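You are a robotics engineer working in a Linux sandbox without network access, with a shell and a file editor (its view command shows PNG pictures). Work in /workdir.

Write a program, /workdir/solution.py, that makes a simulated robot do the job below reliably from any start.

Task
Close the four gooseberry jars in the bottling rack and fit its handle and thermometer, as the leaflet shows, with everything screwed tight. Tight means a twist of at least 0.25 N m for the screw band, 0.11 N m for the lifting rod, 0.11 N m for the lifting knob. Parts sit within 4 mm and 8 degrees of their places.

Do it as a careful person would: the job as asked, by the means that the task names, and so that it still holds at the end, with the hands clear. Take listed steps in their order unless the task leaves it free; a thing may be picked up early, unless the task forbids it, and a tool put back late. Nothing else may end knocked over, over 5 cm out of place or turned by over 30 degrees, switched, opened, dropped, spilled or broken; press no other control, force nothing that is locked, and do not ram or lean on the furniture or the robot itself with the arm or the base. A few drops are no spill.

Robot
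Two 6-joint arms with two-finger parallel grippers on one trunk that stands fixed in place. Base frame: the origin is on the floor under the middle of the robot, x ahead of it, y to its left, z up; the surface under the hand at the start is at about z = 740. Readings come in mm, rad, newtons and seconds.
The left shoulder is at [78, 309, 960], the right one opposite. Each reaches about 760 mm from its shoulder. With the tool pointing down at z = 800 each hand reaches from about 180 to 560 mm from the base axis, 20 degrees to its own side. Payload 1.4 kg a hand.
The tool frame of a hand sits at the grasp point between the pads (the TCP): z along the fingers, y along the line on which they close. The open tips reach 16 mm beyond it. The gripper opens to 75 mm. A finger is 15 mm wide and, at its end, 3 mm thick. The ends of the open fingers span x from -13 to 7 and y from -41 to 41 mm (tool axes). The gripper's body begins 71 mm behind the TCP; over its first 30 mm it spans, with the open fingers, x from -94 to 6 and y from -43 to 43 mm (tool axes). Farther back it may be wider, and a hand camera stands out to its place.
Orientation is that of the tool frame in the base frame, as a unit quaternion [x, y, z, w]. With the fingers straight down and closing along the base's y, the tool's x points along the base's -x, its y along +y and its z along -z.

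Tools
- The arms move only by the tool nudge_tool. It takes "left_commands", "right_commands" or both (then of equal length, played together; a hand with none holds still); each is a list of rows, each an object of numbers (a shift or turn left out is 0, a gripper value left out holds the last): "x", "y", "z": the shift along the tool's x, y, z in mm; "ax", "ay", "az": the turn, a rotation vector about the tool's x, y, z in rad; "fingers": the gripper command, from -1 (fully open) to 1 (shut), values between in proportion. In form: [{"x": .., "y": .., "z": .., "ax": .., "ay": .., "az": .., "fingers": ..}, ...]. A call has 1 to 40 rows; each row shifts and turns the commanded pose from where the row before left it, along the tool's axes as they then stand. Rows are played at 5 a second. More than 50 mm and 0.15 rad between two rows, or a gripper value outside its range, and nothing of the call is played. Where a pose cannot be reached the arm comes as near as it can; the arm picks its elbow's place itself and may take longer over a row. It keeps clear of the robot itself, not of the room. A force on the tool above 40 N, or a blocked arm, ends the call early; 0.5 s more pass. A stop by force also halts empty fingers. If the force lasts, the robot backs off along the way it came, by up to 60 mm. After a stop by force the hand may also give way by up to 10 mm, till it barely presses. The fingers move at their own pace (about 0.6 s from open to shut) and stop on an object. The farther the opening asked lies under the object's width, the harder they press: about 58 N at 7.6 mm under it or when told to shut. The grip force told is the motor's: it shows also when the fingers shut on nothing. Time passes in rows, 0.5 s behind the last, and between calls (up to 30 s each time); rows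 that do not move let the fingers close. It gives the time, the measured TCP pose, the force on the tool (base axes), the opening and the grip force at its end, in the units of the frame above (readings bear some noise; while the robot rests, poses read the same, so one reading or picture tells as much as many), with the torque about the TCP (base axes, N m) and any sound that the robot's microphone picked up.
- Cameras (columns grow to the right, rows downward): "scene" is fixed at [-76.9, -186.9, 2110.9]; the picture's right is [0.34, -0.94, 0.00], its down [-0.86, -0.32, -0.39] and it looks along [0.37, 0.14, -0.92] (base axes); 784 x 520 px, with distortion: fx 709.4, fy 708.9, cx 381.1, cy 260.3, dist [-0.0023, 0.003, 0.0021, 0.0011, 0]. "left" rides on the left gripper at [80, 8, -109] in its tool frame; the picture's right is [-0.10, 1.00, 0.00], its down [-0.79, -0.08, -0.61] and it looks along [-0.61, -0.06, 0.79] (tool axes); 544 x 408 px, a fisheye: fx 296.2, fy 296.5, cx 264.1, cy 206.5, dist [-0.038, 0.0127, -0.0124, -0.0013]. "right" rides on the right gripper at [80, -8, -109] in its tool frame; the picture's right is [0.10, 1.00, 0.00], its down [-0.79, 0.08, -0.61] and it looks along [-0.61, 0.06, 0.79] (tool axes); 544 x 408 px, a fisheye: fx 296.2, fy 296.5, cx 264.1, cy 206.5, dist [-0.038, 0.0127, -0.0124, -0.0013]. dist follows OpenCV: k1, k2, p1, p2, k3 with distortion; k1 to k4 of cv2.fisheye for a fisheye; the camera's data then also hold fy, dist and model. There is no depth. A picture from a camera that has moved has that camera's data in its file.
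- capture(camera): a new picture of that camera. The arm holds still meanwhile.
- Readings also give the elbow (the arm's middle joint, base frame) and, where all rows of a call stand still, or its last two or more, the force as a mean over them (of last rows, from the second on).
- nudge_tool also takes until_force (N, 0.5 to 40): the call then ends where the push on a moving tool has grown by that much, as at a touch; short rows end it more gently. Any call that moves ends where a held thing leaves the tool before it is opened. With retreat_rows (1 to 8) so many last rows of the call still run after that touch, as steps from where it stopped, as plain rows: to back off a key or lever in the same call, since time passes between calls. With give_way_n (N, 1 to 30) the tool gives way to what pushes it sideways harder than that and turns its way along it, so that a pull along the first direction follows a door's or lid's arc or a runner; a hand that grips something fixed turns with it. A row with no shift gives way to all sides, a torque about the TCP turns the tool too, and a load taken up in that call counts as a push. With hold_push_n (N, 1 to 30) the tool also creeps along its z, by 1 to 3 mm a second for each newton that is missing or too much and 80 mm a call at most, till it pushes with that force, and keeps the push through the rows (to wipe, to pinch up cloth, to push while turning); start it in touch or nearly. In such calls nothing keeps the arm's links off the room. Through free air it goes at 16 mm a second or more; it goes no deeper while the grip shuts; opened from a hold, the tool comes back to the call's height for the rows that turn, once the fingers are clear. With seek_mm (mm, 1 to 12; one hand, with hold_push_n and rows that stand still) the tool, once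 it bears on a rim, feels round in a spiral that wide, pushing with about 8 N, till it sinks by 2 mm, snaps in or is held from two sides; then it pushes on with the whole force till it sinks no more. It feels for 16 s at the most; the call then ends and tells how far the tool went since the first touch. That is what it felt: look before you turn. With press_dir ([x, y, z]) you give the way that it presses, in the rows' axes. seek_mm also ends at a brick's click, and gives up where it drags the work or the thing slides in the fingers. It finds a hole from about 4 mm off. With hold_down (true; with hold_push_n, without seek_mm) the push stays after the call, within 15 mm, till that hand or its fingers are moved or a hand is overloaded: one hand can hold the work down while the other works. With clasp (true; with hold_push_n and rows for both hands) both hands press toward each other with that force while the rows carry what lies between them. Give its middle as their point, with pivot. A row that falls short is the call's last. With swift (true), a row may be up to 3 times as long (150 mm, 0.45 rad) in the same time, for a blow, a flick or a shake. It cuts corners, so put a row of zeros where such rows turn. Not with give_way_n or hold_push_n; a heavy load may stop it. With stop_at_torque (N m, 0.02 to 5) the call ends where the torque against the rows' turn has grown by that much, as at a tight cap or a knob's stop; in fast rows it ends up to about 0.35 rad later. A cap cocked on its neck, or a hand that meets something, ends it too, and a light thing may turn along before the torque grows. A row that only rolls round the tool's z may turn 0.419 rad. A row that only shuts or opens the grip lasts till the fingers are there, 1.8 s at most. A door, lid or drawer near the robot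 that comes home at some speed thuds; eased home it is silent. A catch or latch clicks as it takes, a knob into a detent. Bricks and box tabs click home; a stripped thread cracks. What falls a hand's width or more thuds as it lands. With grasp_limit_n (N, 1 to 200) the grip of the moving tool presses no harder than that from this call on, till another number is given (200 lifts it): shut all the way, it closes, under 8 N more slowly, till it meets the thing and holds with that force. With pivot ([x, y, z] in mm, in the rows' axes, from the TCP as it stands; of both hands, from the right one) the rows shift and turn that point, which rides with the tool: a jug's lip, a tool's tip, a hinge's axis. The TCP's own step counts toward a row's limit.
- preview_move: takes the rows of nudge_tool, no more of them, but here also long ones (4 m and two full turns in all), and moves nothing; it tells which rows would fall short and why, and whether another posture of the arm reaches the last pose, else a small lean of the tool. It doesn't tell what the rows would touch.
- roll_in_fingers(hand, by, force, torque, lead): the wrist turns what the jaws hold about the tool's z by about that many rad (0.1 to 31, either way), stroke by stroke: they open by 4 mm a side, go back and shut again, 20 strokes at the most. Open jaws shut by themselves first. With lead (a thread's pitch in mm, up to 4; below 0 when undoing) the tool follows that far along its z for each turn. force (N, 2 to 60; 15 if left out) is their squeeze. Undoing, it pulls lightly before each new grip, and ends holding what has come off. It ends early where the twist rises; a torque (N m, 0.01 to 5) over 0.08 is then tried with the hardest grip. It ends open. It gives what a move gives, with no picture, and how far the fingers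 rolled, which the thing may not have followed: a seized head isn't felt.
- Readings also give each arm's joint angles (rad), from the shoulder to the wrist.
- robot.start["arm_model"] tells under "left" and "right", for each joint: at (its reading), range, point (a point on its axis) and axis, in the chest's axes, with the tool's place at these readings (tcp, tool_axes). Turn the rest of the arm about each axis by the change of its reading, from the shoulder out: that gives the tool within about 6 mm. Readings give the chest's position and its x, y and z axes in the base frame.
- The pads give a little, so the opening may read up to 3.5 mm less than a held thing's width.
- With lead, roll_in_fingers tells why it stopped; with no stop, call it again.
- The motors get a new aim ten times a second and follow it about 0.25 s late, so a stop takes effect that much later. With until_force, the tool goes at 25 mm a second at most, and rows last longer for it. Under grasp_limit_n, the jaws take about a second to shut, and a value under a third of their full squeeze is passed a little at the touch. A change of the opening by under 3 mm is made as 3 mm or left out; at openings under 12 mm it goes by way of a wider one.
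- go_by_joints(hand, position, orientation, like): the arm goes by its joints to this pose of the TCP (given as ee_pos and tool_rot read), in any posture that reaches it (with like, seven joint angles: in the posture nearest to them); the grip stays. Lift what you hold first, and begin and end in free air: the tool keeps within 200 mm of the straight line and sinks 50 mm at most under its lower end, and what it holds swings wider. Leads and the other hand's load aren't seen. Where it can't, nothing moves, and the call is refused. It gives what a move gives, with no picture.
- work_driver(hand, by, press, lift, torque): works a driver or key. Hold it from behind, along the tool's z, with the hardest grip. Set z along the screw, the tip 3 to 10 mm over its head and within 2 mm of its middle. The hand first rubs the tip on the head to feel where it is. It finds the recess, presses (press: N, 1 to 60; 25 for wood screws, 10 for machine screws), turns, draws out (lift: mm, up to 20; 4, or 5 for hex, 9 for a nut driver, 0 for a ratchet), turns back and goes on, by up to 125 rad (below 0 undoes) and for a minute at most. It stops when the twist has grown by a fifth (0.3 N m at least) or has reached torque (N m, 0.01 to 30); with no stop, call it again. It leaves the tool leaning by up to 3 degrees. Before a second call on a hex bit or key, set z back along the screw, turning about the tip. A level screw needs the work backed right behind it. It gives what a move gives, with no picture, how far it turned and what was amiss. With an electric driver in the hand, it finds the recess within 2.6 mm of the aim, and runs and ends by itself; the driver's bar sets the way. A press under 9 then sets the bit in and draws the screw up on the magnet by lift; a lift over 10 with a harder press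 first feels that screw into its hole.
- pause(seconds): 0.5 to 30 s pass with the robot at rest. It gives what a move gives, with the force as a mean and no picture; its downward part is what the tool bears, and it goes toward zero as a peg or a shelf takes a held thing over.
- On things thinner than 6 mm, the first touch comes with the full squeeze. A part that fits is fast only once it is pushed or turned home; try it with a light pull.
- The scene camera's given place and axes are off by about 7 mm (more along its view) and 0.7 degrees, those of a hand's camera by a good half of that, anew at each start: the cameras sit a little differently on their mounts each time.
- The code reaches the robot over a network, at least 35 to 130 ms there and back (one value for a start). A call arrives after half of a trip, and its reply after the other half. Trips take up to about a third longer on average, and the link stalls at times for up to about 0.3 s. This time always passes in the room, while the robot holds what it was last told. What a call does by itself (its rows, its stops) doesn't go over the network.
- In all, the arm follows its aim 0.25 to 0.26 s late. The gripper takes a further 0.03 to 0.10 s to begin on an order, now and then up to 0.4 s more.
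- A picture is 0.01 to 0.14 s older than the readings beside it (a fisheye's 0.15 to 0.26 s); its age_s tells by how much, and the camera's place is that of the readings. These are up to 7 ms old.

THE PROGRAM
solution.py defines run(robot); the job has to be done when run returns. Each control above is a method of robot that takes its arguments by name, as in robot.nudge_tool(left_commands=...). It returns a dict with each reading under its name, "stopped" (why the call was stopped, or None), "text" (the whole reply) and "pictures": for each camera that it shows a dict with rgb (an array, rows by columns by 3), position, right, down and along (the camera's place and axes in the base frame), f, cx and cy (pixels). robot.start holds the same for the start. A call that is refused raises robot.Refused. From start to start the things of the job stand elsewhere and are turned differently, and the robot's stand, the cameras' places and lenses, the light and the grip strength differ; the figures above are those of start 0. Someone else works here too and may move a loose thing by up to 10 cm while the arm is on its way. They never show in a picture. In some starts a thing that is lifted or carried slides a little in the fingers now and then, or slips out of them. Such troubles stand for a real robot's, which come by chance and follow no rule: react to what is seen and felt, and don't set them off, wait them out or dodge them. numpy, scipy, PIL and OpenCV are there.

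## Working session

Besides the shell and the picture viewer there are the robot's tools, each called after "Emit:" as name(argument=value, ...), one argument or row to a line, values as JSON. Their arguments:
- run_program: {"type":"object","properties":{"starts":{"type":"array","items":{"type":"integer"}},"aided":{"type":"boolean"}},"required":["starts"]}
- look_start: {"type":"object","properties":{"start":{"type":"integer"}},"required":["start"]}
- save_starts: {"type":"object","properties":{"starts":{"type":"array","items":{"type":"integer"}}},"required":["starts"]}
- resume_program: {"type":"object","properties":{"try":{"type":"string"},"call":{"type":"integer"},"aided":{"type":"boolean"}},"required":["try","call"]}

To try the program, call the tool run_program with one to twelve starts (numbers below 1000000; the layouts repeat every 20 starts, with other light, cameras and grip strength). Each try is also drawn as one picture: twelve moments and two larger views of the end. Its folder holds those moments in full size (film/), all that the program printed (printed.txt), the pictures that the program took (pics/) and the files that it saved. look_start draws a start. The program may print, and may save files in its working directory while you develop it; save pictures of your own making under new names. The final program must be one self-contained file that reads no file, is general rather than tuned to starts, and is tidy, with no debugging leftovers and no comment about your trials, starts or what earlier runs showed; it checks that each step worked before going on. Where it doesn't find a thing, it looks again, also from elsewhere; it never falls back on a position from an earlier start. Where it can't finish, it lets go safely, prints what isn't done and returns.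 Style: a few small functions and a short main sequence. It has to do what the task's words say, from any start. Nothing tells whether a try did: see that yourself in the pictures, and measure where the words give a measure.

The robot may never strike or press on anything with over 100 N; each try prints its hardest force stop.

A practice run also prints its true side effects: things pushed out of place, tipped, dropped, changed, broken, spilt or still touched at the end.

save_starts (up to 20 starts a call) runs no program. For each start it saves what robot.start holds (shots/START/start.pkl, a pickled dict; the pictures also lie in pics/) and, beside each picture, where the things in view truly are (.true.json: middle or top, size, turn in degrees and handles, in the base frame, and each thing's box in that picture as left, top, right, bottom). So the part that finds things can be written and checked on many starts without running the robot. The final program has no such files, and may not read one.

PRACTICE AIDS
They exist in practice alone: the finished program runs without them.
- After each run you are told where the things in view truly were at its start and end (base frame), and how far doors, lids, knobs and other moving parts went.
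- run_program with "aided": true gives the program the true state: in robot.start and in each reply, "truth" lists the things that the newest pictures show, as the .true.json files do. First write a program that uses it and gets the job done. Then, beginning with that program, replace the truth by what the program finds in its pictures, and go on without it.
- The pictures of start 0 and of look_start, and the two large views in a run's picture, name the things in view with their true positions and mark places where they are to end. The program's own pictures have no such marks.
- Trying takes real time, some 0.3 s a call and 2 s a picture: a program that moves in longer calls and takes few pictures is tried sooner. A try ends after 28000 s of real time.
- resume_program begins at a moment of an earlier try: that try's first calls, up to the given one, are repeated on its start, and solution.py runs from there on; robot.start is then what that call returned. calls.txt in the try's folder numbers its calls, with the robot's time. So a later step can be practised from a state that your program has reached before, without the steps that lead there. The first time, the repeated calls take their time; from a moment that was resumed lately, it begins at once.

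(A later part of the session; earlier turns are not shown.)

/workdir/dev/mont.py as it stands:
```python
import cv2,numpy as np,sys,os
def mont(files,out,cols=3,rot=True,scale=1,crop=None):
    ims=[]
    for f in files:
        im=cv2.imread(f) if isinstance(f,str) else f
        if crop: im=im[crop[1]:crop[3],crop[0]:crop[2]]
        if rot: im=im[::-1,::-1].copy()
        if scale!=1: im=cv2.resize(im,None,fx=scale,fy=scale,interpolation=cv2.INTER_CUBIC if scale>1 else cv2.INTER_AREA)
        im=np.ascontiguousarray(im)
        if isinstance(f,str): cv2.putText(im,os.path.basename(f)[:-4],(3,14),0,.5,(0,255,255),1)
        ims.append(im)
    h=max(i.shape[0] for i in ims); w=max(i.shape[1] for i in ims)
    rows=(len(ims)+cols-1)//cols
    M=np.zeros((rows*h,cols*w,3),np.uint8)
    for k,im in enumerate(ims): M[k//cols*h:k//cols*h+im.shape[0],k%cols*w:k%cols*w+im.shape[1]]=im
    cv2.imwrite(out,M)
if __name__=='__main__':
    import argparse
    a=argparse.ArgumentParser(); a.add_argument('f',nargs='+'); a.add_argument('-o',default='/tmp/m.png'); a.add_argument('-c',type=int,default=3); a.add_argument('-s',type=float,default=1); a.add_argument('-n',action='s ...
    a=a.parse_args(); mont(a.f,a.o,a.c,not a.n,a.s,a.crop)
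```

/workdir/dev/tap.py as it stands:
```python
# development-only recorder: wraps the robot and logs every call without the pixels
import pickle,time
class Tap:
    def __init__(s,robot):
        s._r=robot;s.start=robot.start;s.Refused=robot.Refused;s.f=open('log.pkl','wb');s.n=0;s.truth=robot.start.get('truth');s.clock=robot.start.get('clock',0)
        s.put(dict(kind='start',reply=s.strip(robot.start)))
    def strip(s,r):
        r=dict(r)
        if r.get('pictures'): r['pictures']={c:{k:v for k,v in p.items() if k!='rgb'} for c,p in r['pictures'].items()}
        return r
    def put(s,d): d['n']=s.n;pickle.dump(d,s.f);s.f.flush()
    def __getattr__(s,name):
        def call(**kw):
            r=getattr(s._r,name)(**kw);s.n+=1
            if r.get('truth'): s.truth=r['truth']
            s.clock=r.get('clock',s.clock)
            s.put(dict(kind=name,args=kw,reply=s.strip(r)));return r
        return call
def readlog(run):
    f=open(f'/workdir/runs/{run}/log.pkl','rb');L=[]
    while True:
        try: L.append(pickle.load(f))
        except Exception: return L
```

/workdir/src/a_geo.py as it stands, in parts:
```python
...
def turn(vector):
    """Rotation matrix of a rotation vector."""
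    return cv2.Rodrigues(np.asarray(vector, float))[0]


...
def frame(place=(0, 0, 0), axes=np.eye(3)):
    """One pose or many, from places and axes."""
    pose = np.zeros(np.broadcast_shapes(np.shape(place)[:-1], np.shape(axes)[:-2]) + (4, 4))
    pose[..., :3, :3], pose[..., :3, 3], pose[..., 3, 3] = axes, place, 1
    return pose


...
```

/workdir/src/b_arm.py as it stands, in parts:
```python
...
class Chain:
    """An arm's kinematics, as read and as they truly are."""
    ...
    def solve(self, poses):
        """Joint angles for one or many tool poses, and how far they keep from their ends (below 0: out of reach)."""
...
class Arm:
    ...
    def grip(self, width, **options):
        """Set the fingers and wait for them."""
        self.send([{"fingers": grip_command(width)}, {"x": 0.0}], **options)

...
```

View /tmp/m.png

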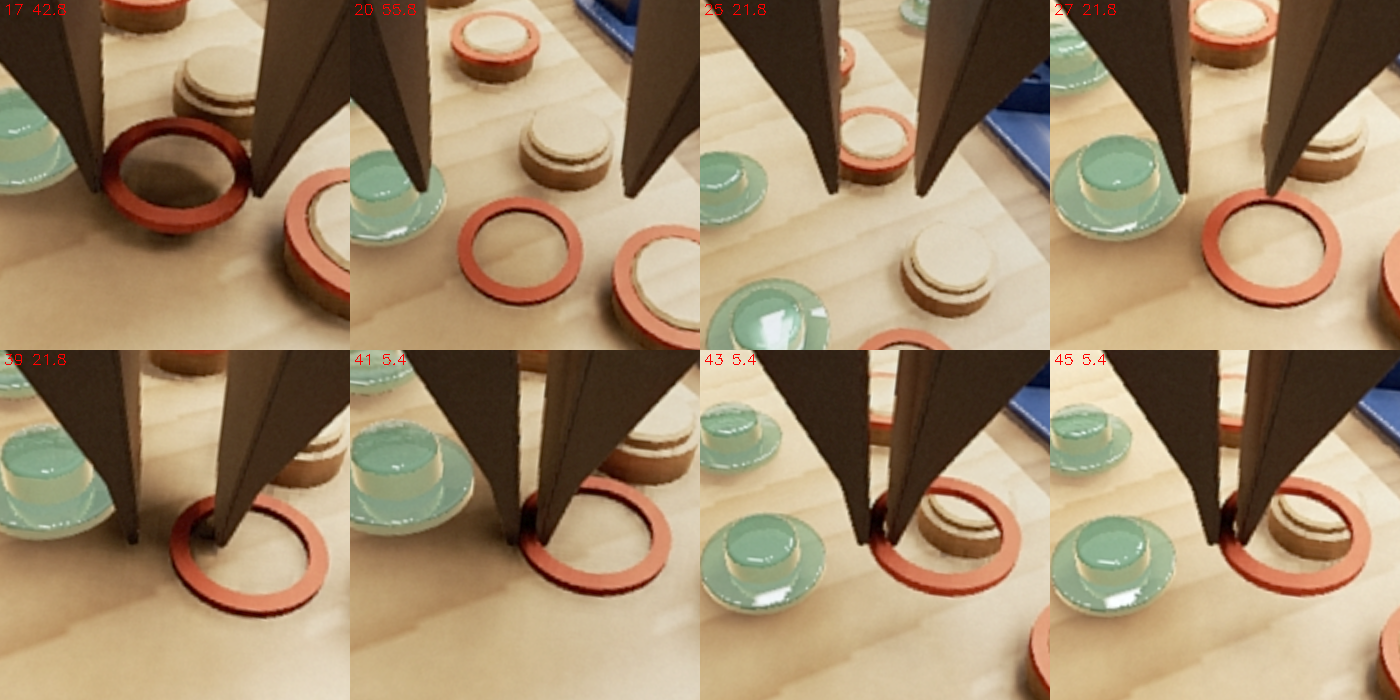

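```bash
cd /workdir
cat > dev/fric.py <<'E'
import sys;sys.path.insert(0,'/workdir/dev')
from lib import *
def track(run,side):
    L=readlog(run);ch=Chain(dict(L[0]['reply'],pictures={side:L[0]['reply']['pictures'][side]}),side)
    rd=lambda r:frame(r[side+'_ee_pos'],Rotation.from_quat(r[side+'_tool_rot']).as_matrix())
    aim=None;out=[];prev=None
    for d in L:
        r=d.get('reply',{})
        if side+'_ee_pos' not in r: continue
        if aim is None or d['kind']=='pause' and not out: aim=rd(r);prev=ch.solve(aim)[0];continue
        rows=d['args'].get(side+'_commands')
        if not rows: continue
        qs=[ch.solve(aim)[0]]
        for row in rows:
            s=[row.get(k,0) for k in ROW_KEYS];aim=aim@frame(s[:3],turn(s[3:]));qs.append(ch.solve(aim)[0])
        q=ch.solve(rd(r))[0]
        if r['stopped'] or 'out of reach' in r['text']: aim=rd(r)
        else: out.append((d['n'],np.array(qs),q,prev,r[side+'_contact_force'],np.array(r[side+'_joint angles'])[JOINTS]))
        prev=q
    return out
if __name__=='__main__':
    np.set_printoptions(precision=1,suppress=True,linewidth=200,formatter={'float':lambda x:f'{x:6.1f}'})
    for n,qs,q,prev,F,qa in track(sys.argv[1],sys.argv[2])[int(sys.argv[3]):int(sys.argv[4])]:
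        print(f'{n:3d} {len(qs)-1:2d}','cmd',(qs[-1]-qs[0])*1e3,'mov',(q-prev)*1e3,'err',(qs[-1]-q)*1e3)
E
python dev/fric.py 016_start18 left 0 40
```

```text
  2 13 cmd [1198.6  376.0 -327.1 -223.8    2.7  420.7] mov [1197.9  379.3 -343.7 -203.7    1.1  423.2] err [   0.7   -3.3   16.6  -20.2    1.7   -2.4]
  3  6 cmd [  -0.0  181.0  327.7 -507.7   -0.0   -0.0] mov [  -4.7  174.0  334.2 -515.1   -3.1   -2.6] err [   5.4    3.7   10.1  -12.8    4.8    0.1]
  4  2 cmd [   0.0    0.0    0.0    0.0    0.0    0.0] mov [   0.7    1.6    1.0    1.8    0.9   -1.3] err [   4.7    2.1    9.1  -14.6    3.9    1.4]
  5  2 cmd [   2.2    3.1    6.9  -11.5    2.5    0.9] mov [   2.1    1.5    4.6  -12.1    1.8    1.4] err [   4.9    3.7   11.4  -14.0    4.5    0.9]
  6  2 cmd [   2.3    0.5    4.9   -3.7    1.8    0.6] mov [   0.9    0.2    8.8   -7.0   -0.5   -1.0] err [   6.3    4.0    7.6  -10.7    6.8    2.5]
  7  2 cmd [   2.3    0.7   -3.6    3.5    1.8    0.7] mov [   4.5    1.9   -0.8    1.0    8.6    3.7] err [   4.1    2.8    4.8   -8.2    0.1   -0.4]
  8  2 cmd [   0.2   -0.7   -4.1    4.0   -3.0   -1.0] mov [   1.1    0.4    0.2   -0.6    0.2    1.1] err [   3.1    1.6    0.5   -3.6   -3.2   -2.6]
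  9  2 cmd [  -0.9   -1.0   -4.2    4.1   -3.2   -2.0] mov [   0.5    0.4   -3.7    4.2   -4.6   -2.9] err [   1.7    0.2   -0.0   -3.8   -1.8   -1.7]
 10  4 cmd [   0.0   44.1   20.1  -64.0    0.0    0.0] mov [  -5.0   42.4   15.2  -62.1   -1.5   -0.9] err [   6.7    2.0    4.9   -5.7   -0.3   -0.7]
 11  2 cmd [  -1.6   -0.8    5.6   -3.4   -0.7   -0.6] mov [   2.5    2.1    4.2   -6.2    0.3    0.5] err [   2.5   -0.9    6.3   -2.9   -1.2   -1.9]
 12  2 cmd [  -1.7   -2.7    1.9    2.2   -0.7   -0.7] mov [   0.0   -1.6    5.3    0.6    1.0   -0.0] err [   0.8   -2.0    2.9   -1.3   -2.9   -2.5]
 13  2 cmd [  -1.7   -0.9   -4.6    4.3   -0.7   -0.7] mov [  -2.0    0.8   -0.5    1.5   -0.9   -1.9] err [   1.2   -3.8   -1.2    1.5   -2.7   -1.3]
 14  2 cmd [  -1.7   -0.6   -5.2    3.7   -0.6    0.2] mov [  -0.4   -0.4   -7.8    6.2    0.4   -0.5] err [  -0.1   -4.0    1.4   -1.1   -3.7   -0.7]
 15  2 cmd [   0.0    0.0    0.0    0.0    0.0    0.0] mov [  -0.2    0.1   -1.8    1.6   -0.2   -2.1] err [   0.1   -4.2    3.1   -2.7   -3.5    1.5]
 16  5 cmd [ -53.3 -150.3  253.5 -101.3   -9.3  -52.5] mov [ -53.5 -151.8  244.3  -93.2   -8.0  -50.7] err [   0.3   -2.7   12.4  -10.8   -4.9   -0.2]
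 18  2 cmd [   0.0    0.0    0.0    0.0    0.0    0.0] mov [  -3.1   -0.4    0.6   -1.0   -4.3   -0.7] err [   3.4   -2.3   11.8   -9.7   -0.5    0.5]
 19  3 cmd [   0.0  -92.7  -47.2  139.4   -0.0    0.0] mov [   1.9  -83.2  -42.3  135.9    0.3    0.4] err [   1.5  -11.8    6.8   -6.2   -0.8    0.1]
 21  2 cmd [   0.0    0.0    0.0    0.0    0.0    0.0] mov [  -0.3   -3.3    0.6   -1.3    0.7   -0.4] err [   1.8   -8.5    6.2   -4.9   -1.5    0.5]
 22  5 cmd [  -1.5 -163.5 -308.6  477.3   -1.5   -2.7] mov [   4.0 -159.1 -313.6  480.6   -1.0    2.1] err [  -3.6  -12.9   11.3   -8.2   -2.0   -4.4]
 23  3 cmd [ -42.4  135.9 -175.2   34.1   -3.3  -38.4] mov [ -41.7  128.2 -171.3   31.1   -2.8  -33.6] err [  -4.4   -5.2    7.3   -5.2   -2.5   -9.2]
 24  5 cmd [  -0.0  101.6  254.0 -355.1   -0.0   -0.0] mov [   2.5   94.6  254.3 -350.9    0.8    2.4] err [  -6.9    1.8    7.0   -9.4   -3.3  -11.6]
 26  4 cmd [  -8.0   -2.9  217.5 -213.1   -1.4   -7.9] mov [  -7.8    4.0  216.7 -220.4    0.5   -7.8] err [  -7.1   -5.1    7.9   -2.0   -5.2  -11.7]
 28  2 cmd [ -11.5   61.2   34.6  -95.2   -3.8  -13.6] mov [ -10.1   59.3   31.6  -87.4   -4.3   -7.8] err [  -8.5   -3.2   10.8   -9.9   -4.7  -17.5]
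 29  2 cmd [  -1.0  -27.9   -7.2   33.7   -1.3   -3.9] mov [  -3.8  -16.5    0.8   17.8   -1.9  -13.5] err [  -5.7  -14.7    2.9    6.1   -4.1   -7.9]
 30  2 cmd [   2.6  -12.6   -9.5   19.5    0.2    5.5] mov [   1.2  -10.0   -7.1   25.2    1.1    1.2] err [  -4.3  -17.3    0.5    0.4   -5.0   -3.6]
 31  2 cmd [   2.6   -1.5   -6.8    0.5    0.3    5.2] mov [  -0.9   -5.8   -5.1    0.5   -2.6    1.3] err [  -0.8  -13.0   -1.2    0.4   -2.1    0.3]
 32  2 cmd [   2.4    1.2    1.5   -4.3    1.1    4.2] mov [   0.5    0.8   -5.6    2.7    0.7    4.3] err [   1.1  -12.7    5.8   -6.6   -1.8    0.2]
 33  3 cmd [  -0.0   15.1    6.2  -21.3   -0.0   -0.0] mov [   1.1    1.6    3.9  -19.5    2.1    0.4] err [   0.1    0.9    8.1   -8.4   -3.9   -0.2]
 34  3 cmd [  -0.0   10.3    3.9  -14.1   -0.0   -0.0] mov [   0.6    6.9    4.3  -13.4   -1.8   -1.2] err [  -0.5    4.3    7.7   -9.2   -2.1    1.0]
 35  3 cmd [  -0.0    5.2    1.8   -7.0   -0.0   -0.0] mov [  -1.0    7.0    0.8   -5.9   -0.3    1.0] err [   0.5    2.5    8.8  -10.3   -1.8   -0.0]
 36  3 cmd [  -0.0    5.3    1.8   -7.0   -0.0   -0.0] mov [  -0.2    4.6    7.3  -11.8   -0.0   -0.2] err [   0.7    3.2    3.3   -5.5   -1.8    0.2]
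 37  3 cmd [  -0.0    5.3    1.7   -7.0   -0.0   -0.0] mov [   1.3    1.8   -0.4   -1.4    0.3    1.3] err [  -0.6    6.7    5.4  -11.1   -2.0   -1.1]
 38  3 cmd [  -0.0    5.3    1.7   -7.0   -0.0   -0.0] mov [  -0.9    6.8    0.7   -9.5    0.1   -0.9] err [   0.3    5.2    6.3   -8.6   -2.1   -0.2]
 40  2 cmd [   0.0    0.0    0.0    0.0    0.0    0.0] mov [   1.6    1.5    2.7   -2.1    2.2    3.4] err [  -1.4    3.7    3.6   -6.5   -4.4   -3.6]
 42  7 cmd [   0.0 -111.9  -53.3  164.6    0.0    0.0] mov [  -3.7  -98.2  -50.8  160.7   -4.1   -0.9] err [   2.4  -10.0    1.1   -2.6   -0.2   -2.7]
```

```bash
cd /workdir; ls; ls src dev runs; wc -l src/* dev/*
```

```text
dev
pics
runs
shots
solution.py
src
start0
dev:
__pycache__
caldata.py
cam.py
errfit.py
exp.py
fric.py
hand.py
kin.py
lib.py
mont.py
rackfit.py
rig.py
sfm.py
tap.py

runs:
002_start1
003_start0
004_start0
005_start0
005_start18
006_start18
007_start18
008_start18
009_start18
010_start18
011_start18
012_start18
013_start18
014_start18
015_start18
016_start18

src:
a_geo.py
b_arm.py
c_hand.py
c_view.py
d_rack.py
e_parts.py
     90 src/a_geo.py
    224 src/b_arm.py
     45 src/c_hand.py
    148 src/c_view.py
    175 src/d_rack.py
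     61 src/e_parts.py
      0 dev/__pycache__
     17 dev/caldata.py
     37 dev/cam.py
     45 dev/errfit.py
     50 dev/exp.py
     24 dev/fric.py
      4 dev/hand.py
     49 dev/kin.py
     68 dev/lib.py
     20 dev/mont.py
     82 dev/rackfit.py
     25 dev/rig.py
     72 dev/sfm.py
     23 dev/tap.py
   1259 total
```

```bash
cd /workdir; cat src/a_geo.py src/b_arm.py
```

```text
import itertools

import cv2
import numpy as np
from scipy.optimize import least_squares
from scipy.spatial.transform import Rotation

TABLE = 740.0
UP = np.array([0.0, 0.0, 1.0])


class Trouble(Exception):
    """A step did not work."""


# ---------------------------------------------------------------- geometry

def unit(v):
    return v / (np.linalg.norm(v, axis=-1, keepdims=True) + 1e-12)


def turn(vector):
    """Rotation matrix of a rotation vector."""
    return cv2.Rodrigues(np.asarray(vector, float))[0]


def turn_of(matrix):
    """Rotation vector of a rotation matrix."""
    return Rotation.from_matrix(matrix[:3, :3]).as_rotvec()


def frame(place=(0, 0, 0), axes=np.eye(3)):
    """One pose or many, from places and axes."""
    pose = np.zeros(np.broadcast_shapes(np.shape(place)[:-1], np.shape(axes)[:-2]) + (4, 4))
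    pose[..., :3, :3], pose[..., :3, 3], pose[..., 3, 3] = axes, place, 1
    return pose


def spin(degrees):
    return turn([0, 0, np.radians(degrees)])


def carry(pose, points):
    return np.asarray(points, float) @ pose[:3, :3].T + pose[:3, 3]


def inverse(pose):
    return frame(-pose[:3, :3].T @ pose[:3, 3], pose[:3, :3].T)


def shifted(pose, by):
    return frame(pose[..., :3, 3] + by, pose[..., :3, :3])


def nudged(pose, step):
    """The pose shifted by step[:3] and turned about itself by step[3:], in base axes."""
    return frame(pose[:3, 3] + step[:3], turn(step[3:]) @ pose[:3, :3])


def gap(a, b):
    """The step that takes pose a to pose b."""
    return np.r_[b[:3, 3] - a[:3, 3], turn_of(b[:3, :3] @ a[:3, :3].T)]


def squared(axes):
    u, _, vt = np.linalg.svd(np.asarray(axes, float))
    return u @ vt


def heading(pose):
    return np.degrees(np.arctan2(pose[1, 0], pose[0, 0]))


def lean(pose):
    return np.degrees(np.arccos(np.clip(pose[2, 2], -1, 1)))


def wrapped(degrees, period=360):
    return (degrees + period / 2) % period - period / 2


def pointing(yaw, pitch=0.0):
    """Tool axes: fingers down, tipped forward by pitch, the whole turned by yaw (degrees)."""
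    return spin(yaw) @ turn([0, -np.radians(pitch), 0]) @ np.diag([-1.0, 1.0, -1.0])


def compass(count, offset=0.0):
    """Level unit vectors all round."""
    angles = np.radians(offset) + np.arange(count) * 2 * np.pi / count
    return np.c_[np.cos(angles), np.sin(angles), np.zeros(count)]


# ---------------------------------------------------------------- arms

JOINTS = [0, 1, 3, 4, 5, 6]
PLAY = np.radians([0.14, 0.02, 0.02, 0.02, 0.05, 0.02])
ROW_KEYS = ("x", "y", "z", "ax", "ay", "az")
OPEN = 75.0

# A chain's errors: joint offsets, the camera's seat, the joints' give under weight, a shift of the whole.
ERROR_MEAN = np.r_[np.zeros(12), np.radians([0.03, 0.09, 0.15, 0.18]), np.zeros(3)]
ERROR_SPREAD = np.r_[np.radians([1.2, 1.2, 1.2, 3, 2, 2]), [2.5] * 3, np.radians([0.25] * 3),
                     np.radians([0.03, 0.04, 0.08, 0.1]), [6.0] * 3]


def turns(axis, angles):
    """Rotation matrices about one axis."""
    cross = np.cross(np.eye(3), axis)
    angles = np.asarray(angles)[..., None, None]
    return np.eye(3) + np.sin(angles) * cross + (1 - np.cos(angles)) * (cross @ cross)


def angle_about(axis, a, b):
    return np.arctan2(np.cross(a, b) @ axis, (a * b).sum(-1) - (a @ axis) * (b @ axis))


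def apply(matrices, vectors):
    return (matrices @ vectors[..., None])[..., 0]


class Chain:
    """An arm's kinematics, as read and as they truly are."""

    def __init__(self, start, side):
        model, chest = start["arm_model"][side], np.array(start["chest position"])
        self.rest = np.array(model["at"])[JOINTS]
        self.low, self.high = np.array(model["range"])[JOINTS].T
        self.points = np.array(model["point"])[JOINTS] + chest
        self.axes = unit(np.array(model["axis"])[JOINTS])
        self.tool = frame(model["tcp"] + chest, squared(np.transpose(model["tool_axes"])))
        self.mount = inverse(self.tool) @ camera_pose(start["pictures"][side])
        self.wrist = self.points[4] + self.axes[4] * ((self.points[5] - self.points[4]) @ self.axes[4])
        self.errors = ERROR_MEAN.copy()

    def links(self, angles):
        """Tool poses, and each joint's place and axis, for one or many postures."""
        axes, origin = np.eye(3), np.zeros(3)
        places, lines = [], []
        for j, (point, axis) in enumerate(zip(self.points, self.axes)):
            place = origin + axes @ point
            axes = axes @ turns(axis, angles[..., j] - self.rest[j])
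            origin = place - axes @ point
            places.append(origin + axes @ point)
            lines.append(axes @ axis)
        return frame(origin, axes) @ self.tool, np.stack(places, -2), np.stack(lines, -2)

    def solve(self, poses):
        """Joint angles for one or many tool poses, and how far they keep from their ends (below 0: out of reach)."""
        moved = poses @ inverse(self.tool)
        base, shoulder, elbow, hinge = self.points[:4]
        first, side, fifth, sixth = self.axes[[0, 1, 4, 5]]
        wrist = apply(moved[..., :3, :3], self.wrist) + moved[..., :3, 3]
        swing = angle_about(first, self.wrist - base, wrist - base)
        back = turns(first, -swing)
        wrist, axes = apply(back, wrist - base) + base, back @ moved[..., :3, :3]
        sway = np.arcsin(np.clip((axes @ sixth) @ side, -1, 1)) - np.arcsin(sixth @ side)
        sway = sway * np.sign(np.cross(fifth, sixth) @ side)
        pitch = angle_about(side, turns(fifth, sway) @ sixth, axes @ sixth)
        roll = angle_about(sixth, fifth, (turns(fifth, -sway) @ turns(side, -pitch) @ axes) @ fifth)
        span = wrist - turns(side, pitch) @ (self.wrist - hinge) - shoulder
        upper, fore = elbow - shoulder, hinge - elbow
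        cosine = ((span * span).sum(-1) - upper @ upper - fore @ fore) / (2 * np.sqrt((upper @ upper) * (fore @ fore)))
        bend = np.arccos(np.clip(cosine, -1, 1)) - angle_about(side, upper, fore)
        lift = angle_about(side, upper + turns(side, bend) @ fore, span)
        angles = self.rest + np.stack([swing, lift, bend, pitch - lift - bend, sway, roll], -1)
        angles = wrapped(angles - (self.low + self.high) / 2, 2 * np.pi) + (self.low + self.high) / 2
        room = np.minimum(angles - self.low, self.high - angles).min(-1)
        return angles, np.minimum(room, 5 * (0.985 - cosine))

    def twist(self, angles, errors):
        """How far the joints truly stand from their readings."""
        tool, places, lines = self.links(angles)
        centres = np.concatenate([(places[..., 1:3, :] + places[..., 2:4, :]) / 2, places[..., 4:, :],
                                  (tool @ [-40, 0, -110, 1])[..., None, :3]], -2)
        weights = np.array([15, 14, 4.5, 4, 8]) * 1e-3
        twist = np.zeros(angles.shape) + errors[:6]
        for j in range(1, 5):
            lever = weights[j - 1:] @ (centres[..., j - 1:, :] - places[..., j:j + 1, :])
            twist[..., j] += errors[11 + j] * (np.cross(UP, lever) * lines[..., j, :]).sum(-1)
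        return twist

    def shift(self, errors):
        """The readings are about right where the hand works, whatever the joints' offsets."""
        return errors[16:] + self.tool[:3, 3] - self.links(self.rest + self.twist(self.rest, errors))[0][:3, 3]

    def true_tool(self, angles, errors=None):
        errors = self.errors if errors is None else errors
        return shifted(self.links(angles + self.twist(angles, errors))[0], self.shift(errors))

    def true_mount(self, errors=None):
        return nudged(self.mount, (self.errors if errors is None else errors)[6:12])

    def readings_for(self, poses):
        """The joint readings at which the tool truly has these poses, and the room left to the joints' ends."""
        angles = self.solve(shifted(poses, -self.shift(self.errors)))[0]
        angles = angles - self.twist(angles, self.errors)
        reached = np.abs(self.true_tool(angles) - poses)[..., :3, 3].max(-1) < 1
        return angles, np.where(reached, self.solve(self.links(angles)[0])[1], -1)


def line(start, end, step=30.0, swing=6.0):
    """Poses along a straight move, at most step mm and swing degrees apart."""
    whole = gap(start, end)
    count = int(max(np.linalg.norm(whole[:3]) / step, np.degrees(np.linalg.norm(whole[3:])) / swing)) + 1
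    return np.array([nudged(start, whole * (i + 1) / count) for i in range(count)])


def grip_command(width):
    return float(np.clip(1 - 2 * width / OPEN, -1, 1))


class Arm:
    """One arm, moved and read in true poses."""

    def __init__(self, robot, side):
        self.robot, self.side, self.chain = robot, side, Chain(robot.start, side)
        self.angles, self.slack, self.sag = self.chain.rest, np.zeros(6), np.zeros(6)
        self.note(robot.start)
        self.aim = self.read

    def note(self, reply):
        self.reply = reply
        self.width, self.force, self.torque, self.squeeze = (
            np.array(reply[f"{self.side}_{k}"]) for k in ("gripper_width", "contact_force", "ft_torque", "grasp_force"))
        self.note_pose(frame(reply[self.side + "_ee_pos"], Rotation.from_quat(reply[self.side + "_tool_rot"]).as_matrix()))

    def note_pose(self, read):
        self.read = read
        self.pass_by(self.chain.solve(read)[0])

    def pass_by(self, angles):
        """Follow the play in the gears as the motors go to new angles."""
        self.slack = np.clip(self.slack - (angles - self.angles), -PLAY, PLAY)
        self.angles = angles

    @property
    def pose(self):
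        return self.chain.true_tool(self.angles + self.slack)

    def send(self, rows, **options):
        """Play rows; where the robot has moved the aim itself, take the aim anew from the readings."""
        self.note(self.robot.nudge_tool(**{self.side + "_commands": rows}, **options))
        halted = bool(self.reply["stopped"]) or "out of reach" in self.reply["text"]
        if halted or {"hold_push_n", "give_way_n"} & set(options):
            self.aim, self.sag = self.read, np.zeros(6)
        return not halted

    def rows_to(self, goals):
        rows = []
        for goal in goals:
            for pose in line(self.aim, nudged(goal, self.sag), 49, 8.4):
                step = inverse(self.aim) @ pose
                rows.append(dict(zip(ROW_KEYS, np.r_[step[:3, 3], turn_of(step)].tolist())))
                self.aim = pose
        return rows

    def follow_angles(self, postures, width=None, rest=0, **options):
        """Go through postures (as read), a row each; False if the robot stopped short."""
        rows = self.rows_to(self.chain.links(postures)[0]) + [{"x": 0.0} for _ in range(rest)]
        if width is not None:
            rows[0]["fingers"] = grip_command(width)
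        for angles in postures[:-1] if np.abs(postures[-1] - self.angles).max() > 0.1 else ():
            self.pass_by(angles)
        return all(self.send(rows[i:i + 40], **options) for i in range(0, len(rows), 40))

    def follow(self, poses, **options):
        angles, room = self.chain.readings_for(np.asarray(poses))
        if room.min() < -0.02:
            raise Trouble(f"the {self.side} hand cannot reach {np.round(poses[-1][:3, 3])}")
        return self.follow_angles(angles, **options)

    def glide(self, pose, step=30.0, **options):
        """Move in a straight line."""
        return self.follow(line(self.pose, pose, step), **options)

    def swing_path(self, start, end):
        """Postures from one to another, easing in and out."""
        poses = self.chain.links(np.linspace(start, end, 5))[0]
        steps = np.array([gap(a, b) for a, b in zip(poses, poses[1:])])
        count = int(max(np.linalg.norm(steps[:, :3], axis=1).sum() / 36, np.linalg.norm(steps[:, 3:], axis=1).sum() / 0.115)) + 2
        pace = np.minimum(np.minimum(np.arange(count) + 0.6, count - 0.4 - np.arange(count)), 1.5)
        return start + np.cumsum(pace)[:, None] / pace.sum() * (end - start)

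    def swing(self, pose, **options):
        """Move by the joints."""
        angles, room = self.chain.readings_for(pose)
        if room < 0:
            raise Trouble(f"the {self.side} hand cannot reach {np.round(pose[:3, 3])}")
        self.sag = np.zeros(6)
        return self.follow_angles(self.swing_path(self.angles, angles), **options)

    def settle(self, pose, within=0.6, tries=5):
        """Correct the aim till the hand rests at a pose in free air."""
        for _ in range(tries):
            miss = gap(self.pose, pose)
            if np.linalg.norm(miss[:3]) < within and np.linalg.norm(miss[3:]) < 0.012:
                break
            self.sag = np.clip(self.sag + miss * [0.9, 0.9, 0.9, 0.6, 0.6, 0.6], -SAG_LIMIT, SAG_LIMIT)
            self.follow([pose], rest=1)

    def grip(self, width, **options):
        """Set the fingers and wait for them."""
        self.send([{"fingers": grip_command(width)}, {"x": 0.0}], **options)

    def look(self):
        picture = self.robot.capture(camera=self.side)["pictures"][self.side]
        self.note_pose(camera_pose(picture) @ inverse(self.chain.mount))
        view = View(picture, self.pose @ self.chain.true_mount())
        view.angles, view.tool = self.angles + self.slack, self.pose
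        hide_hand(view, self.width)
        return view


SAG_LIMIT = np.array([15, 15, 15, 0.05, 0.05, 0.05])
```

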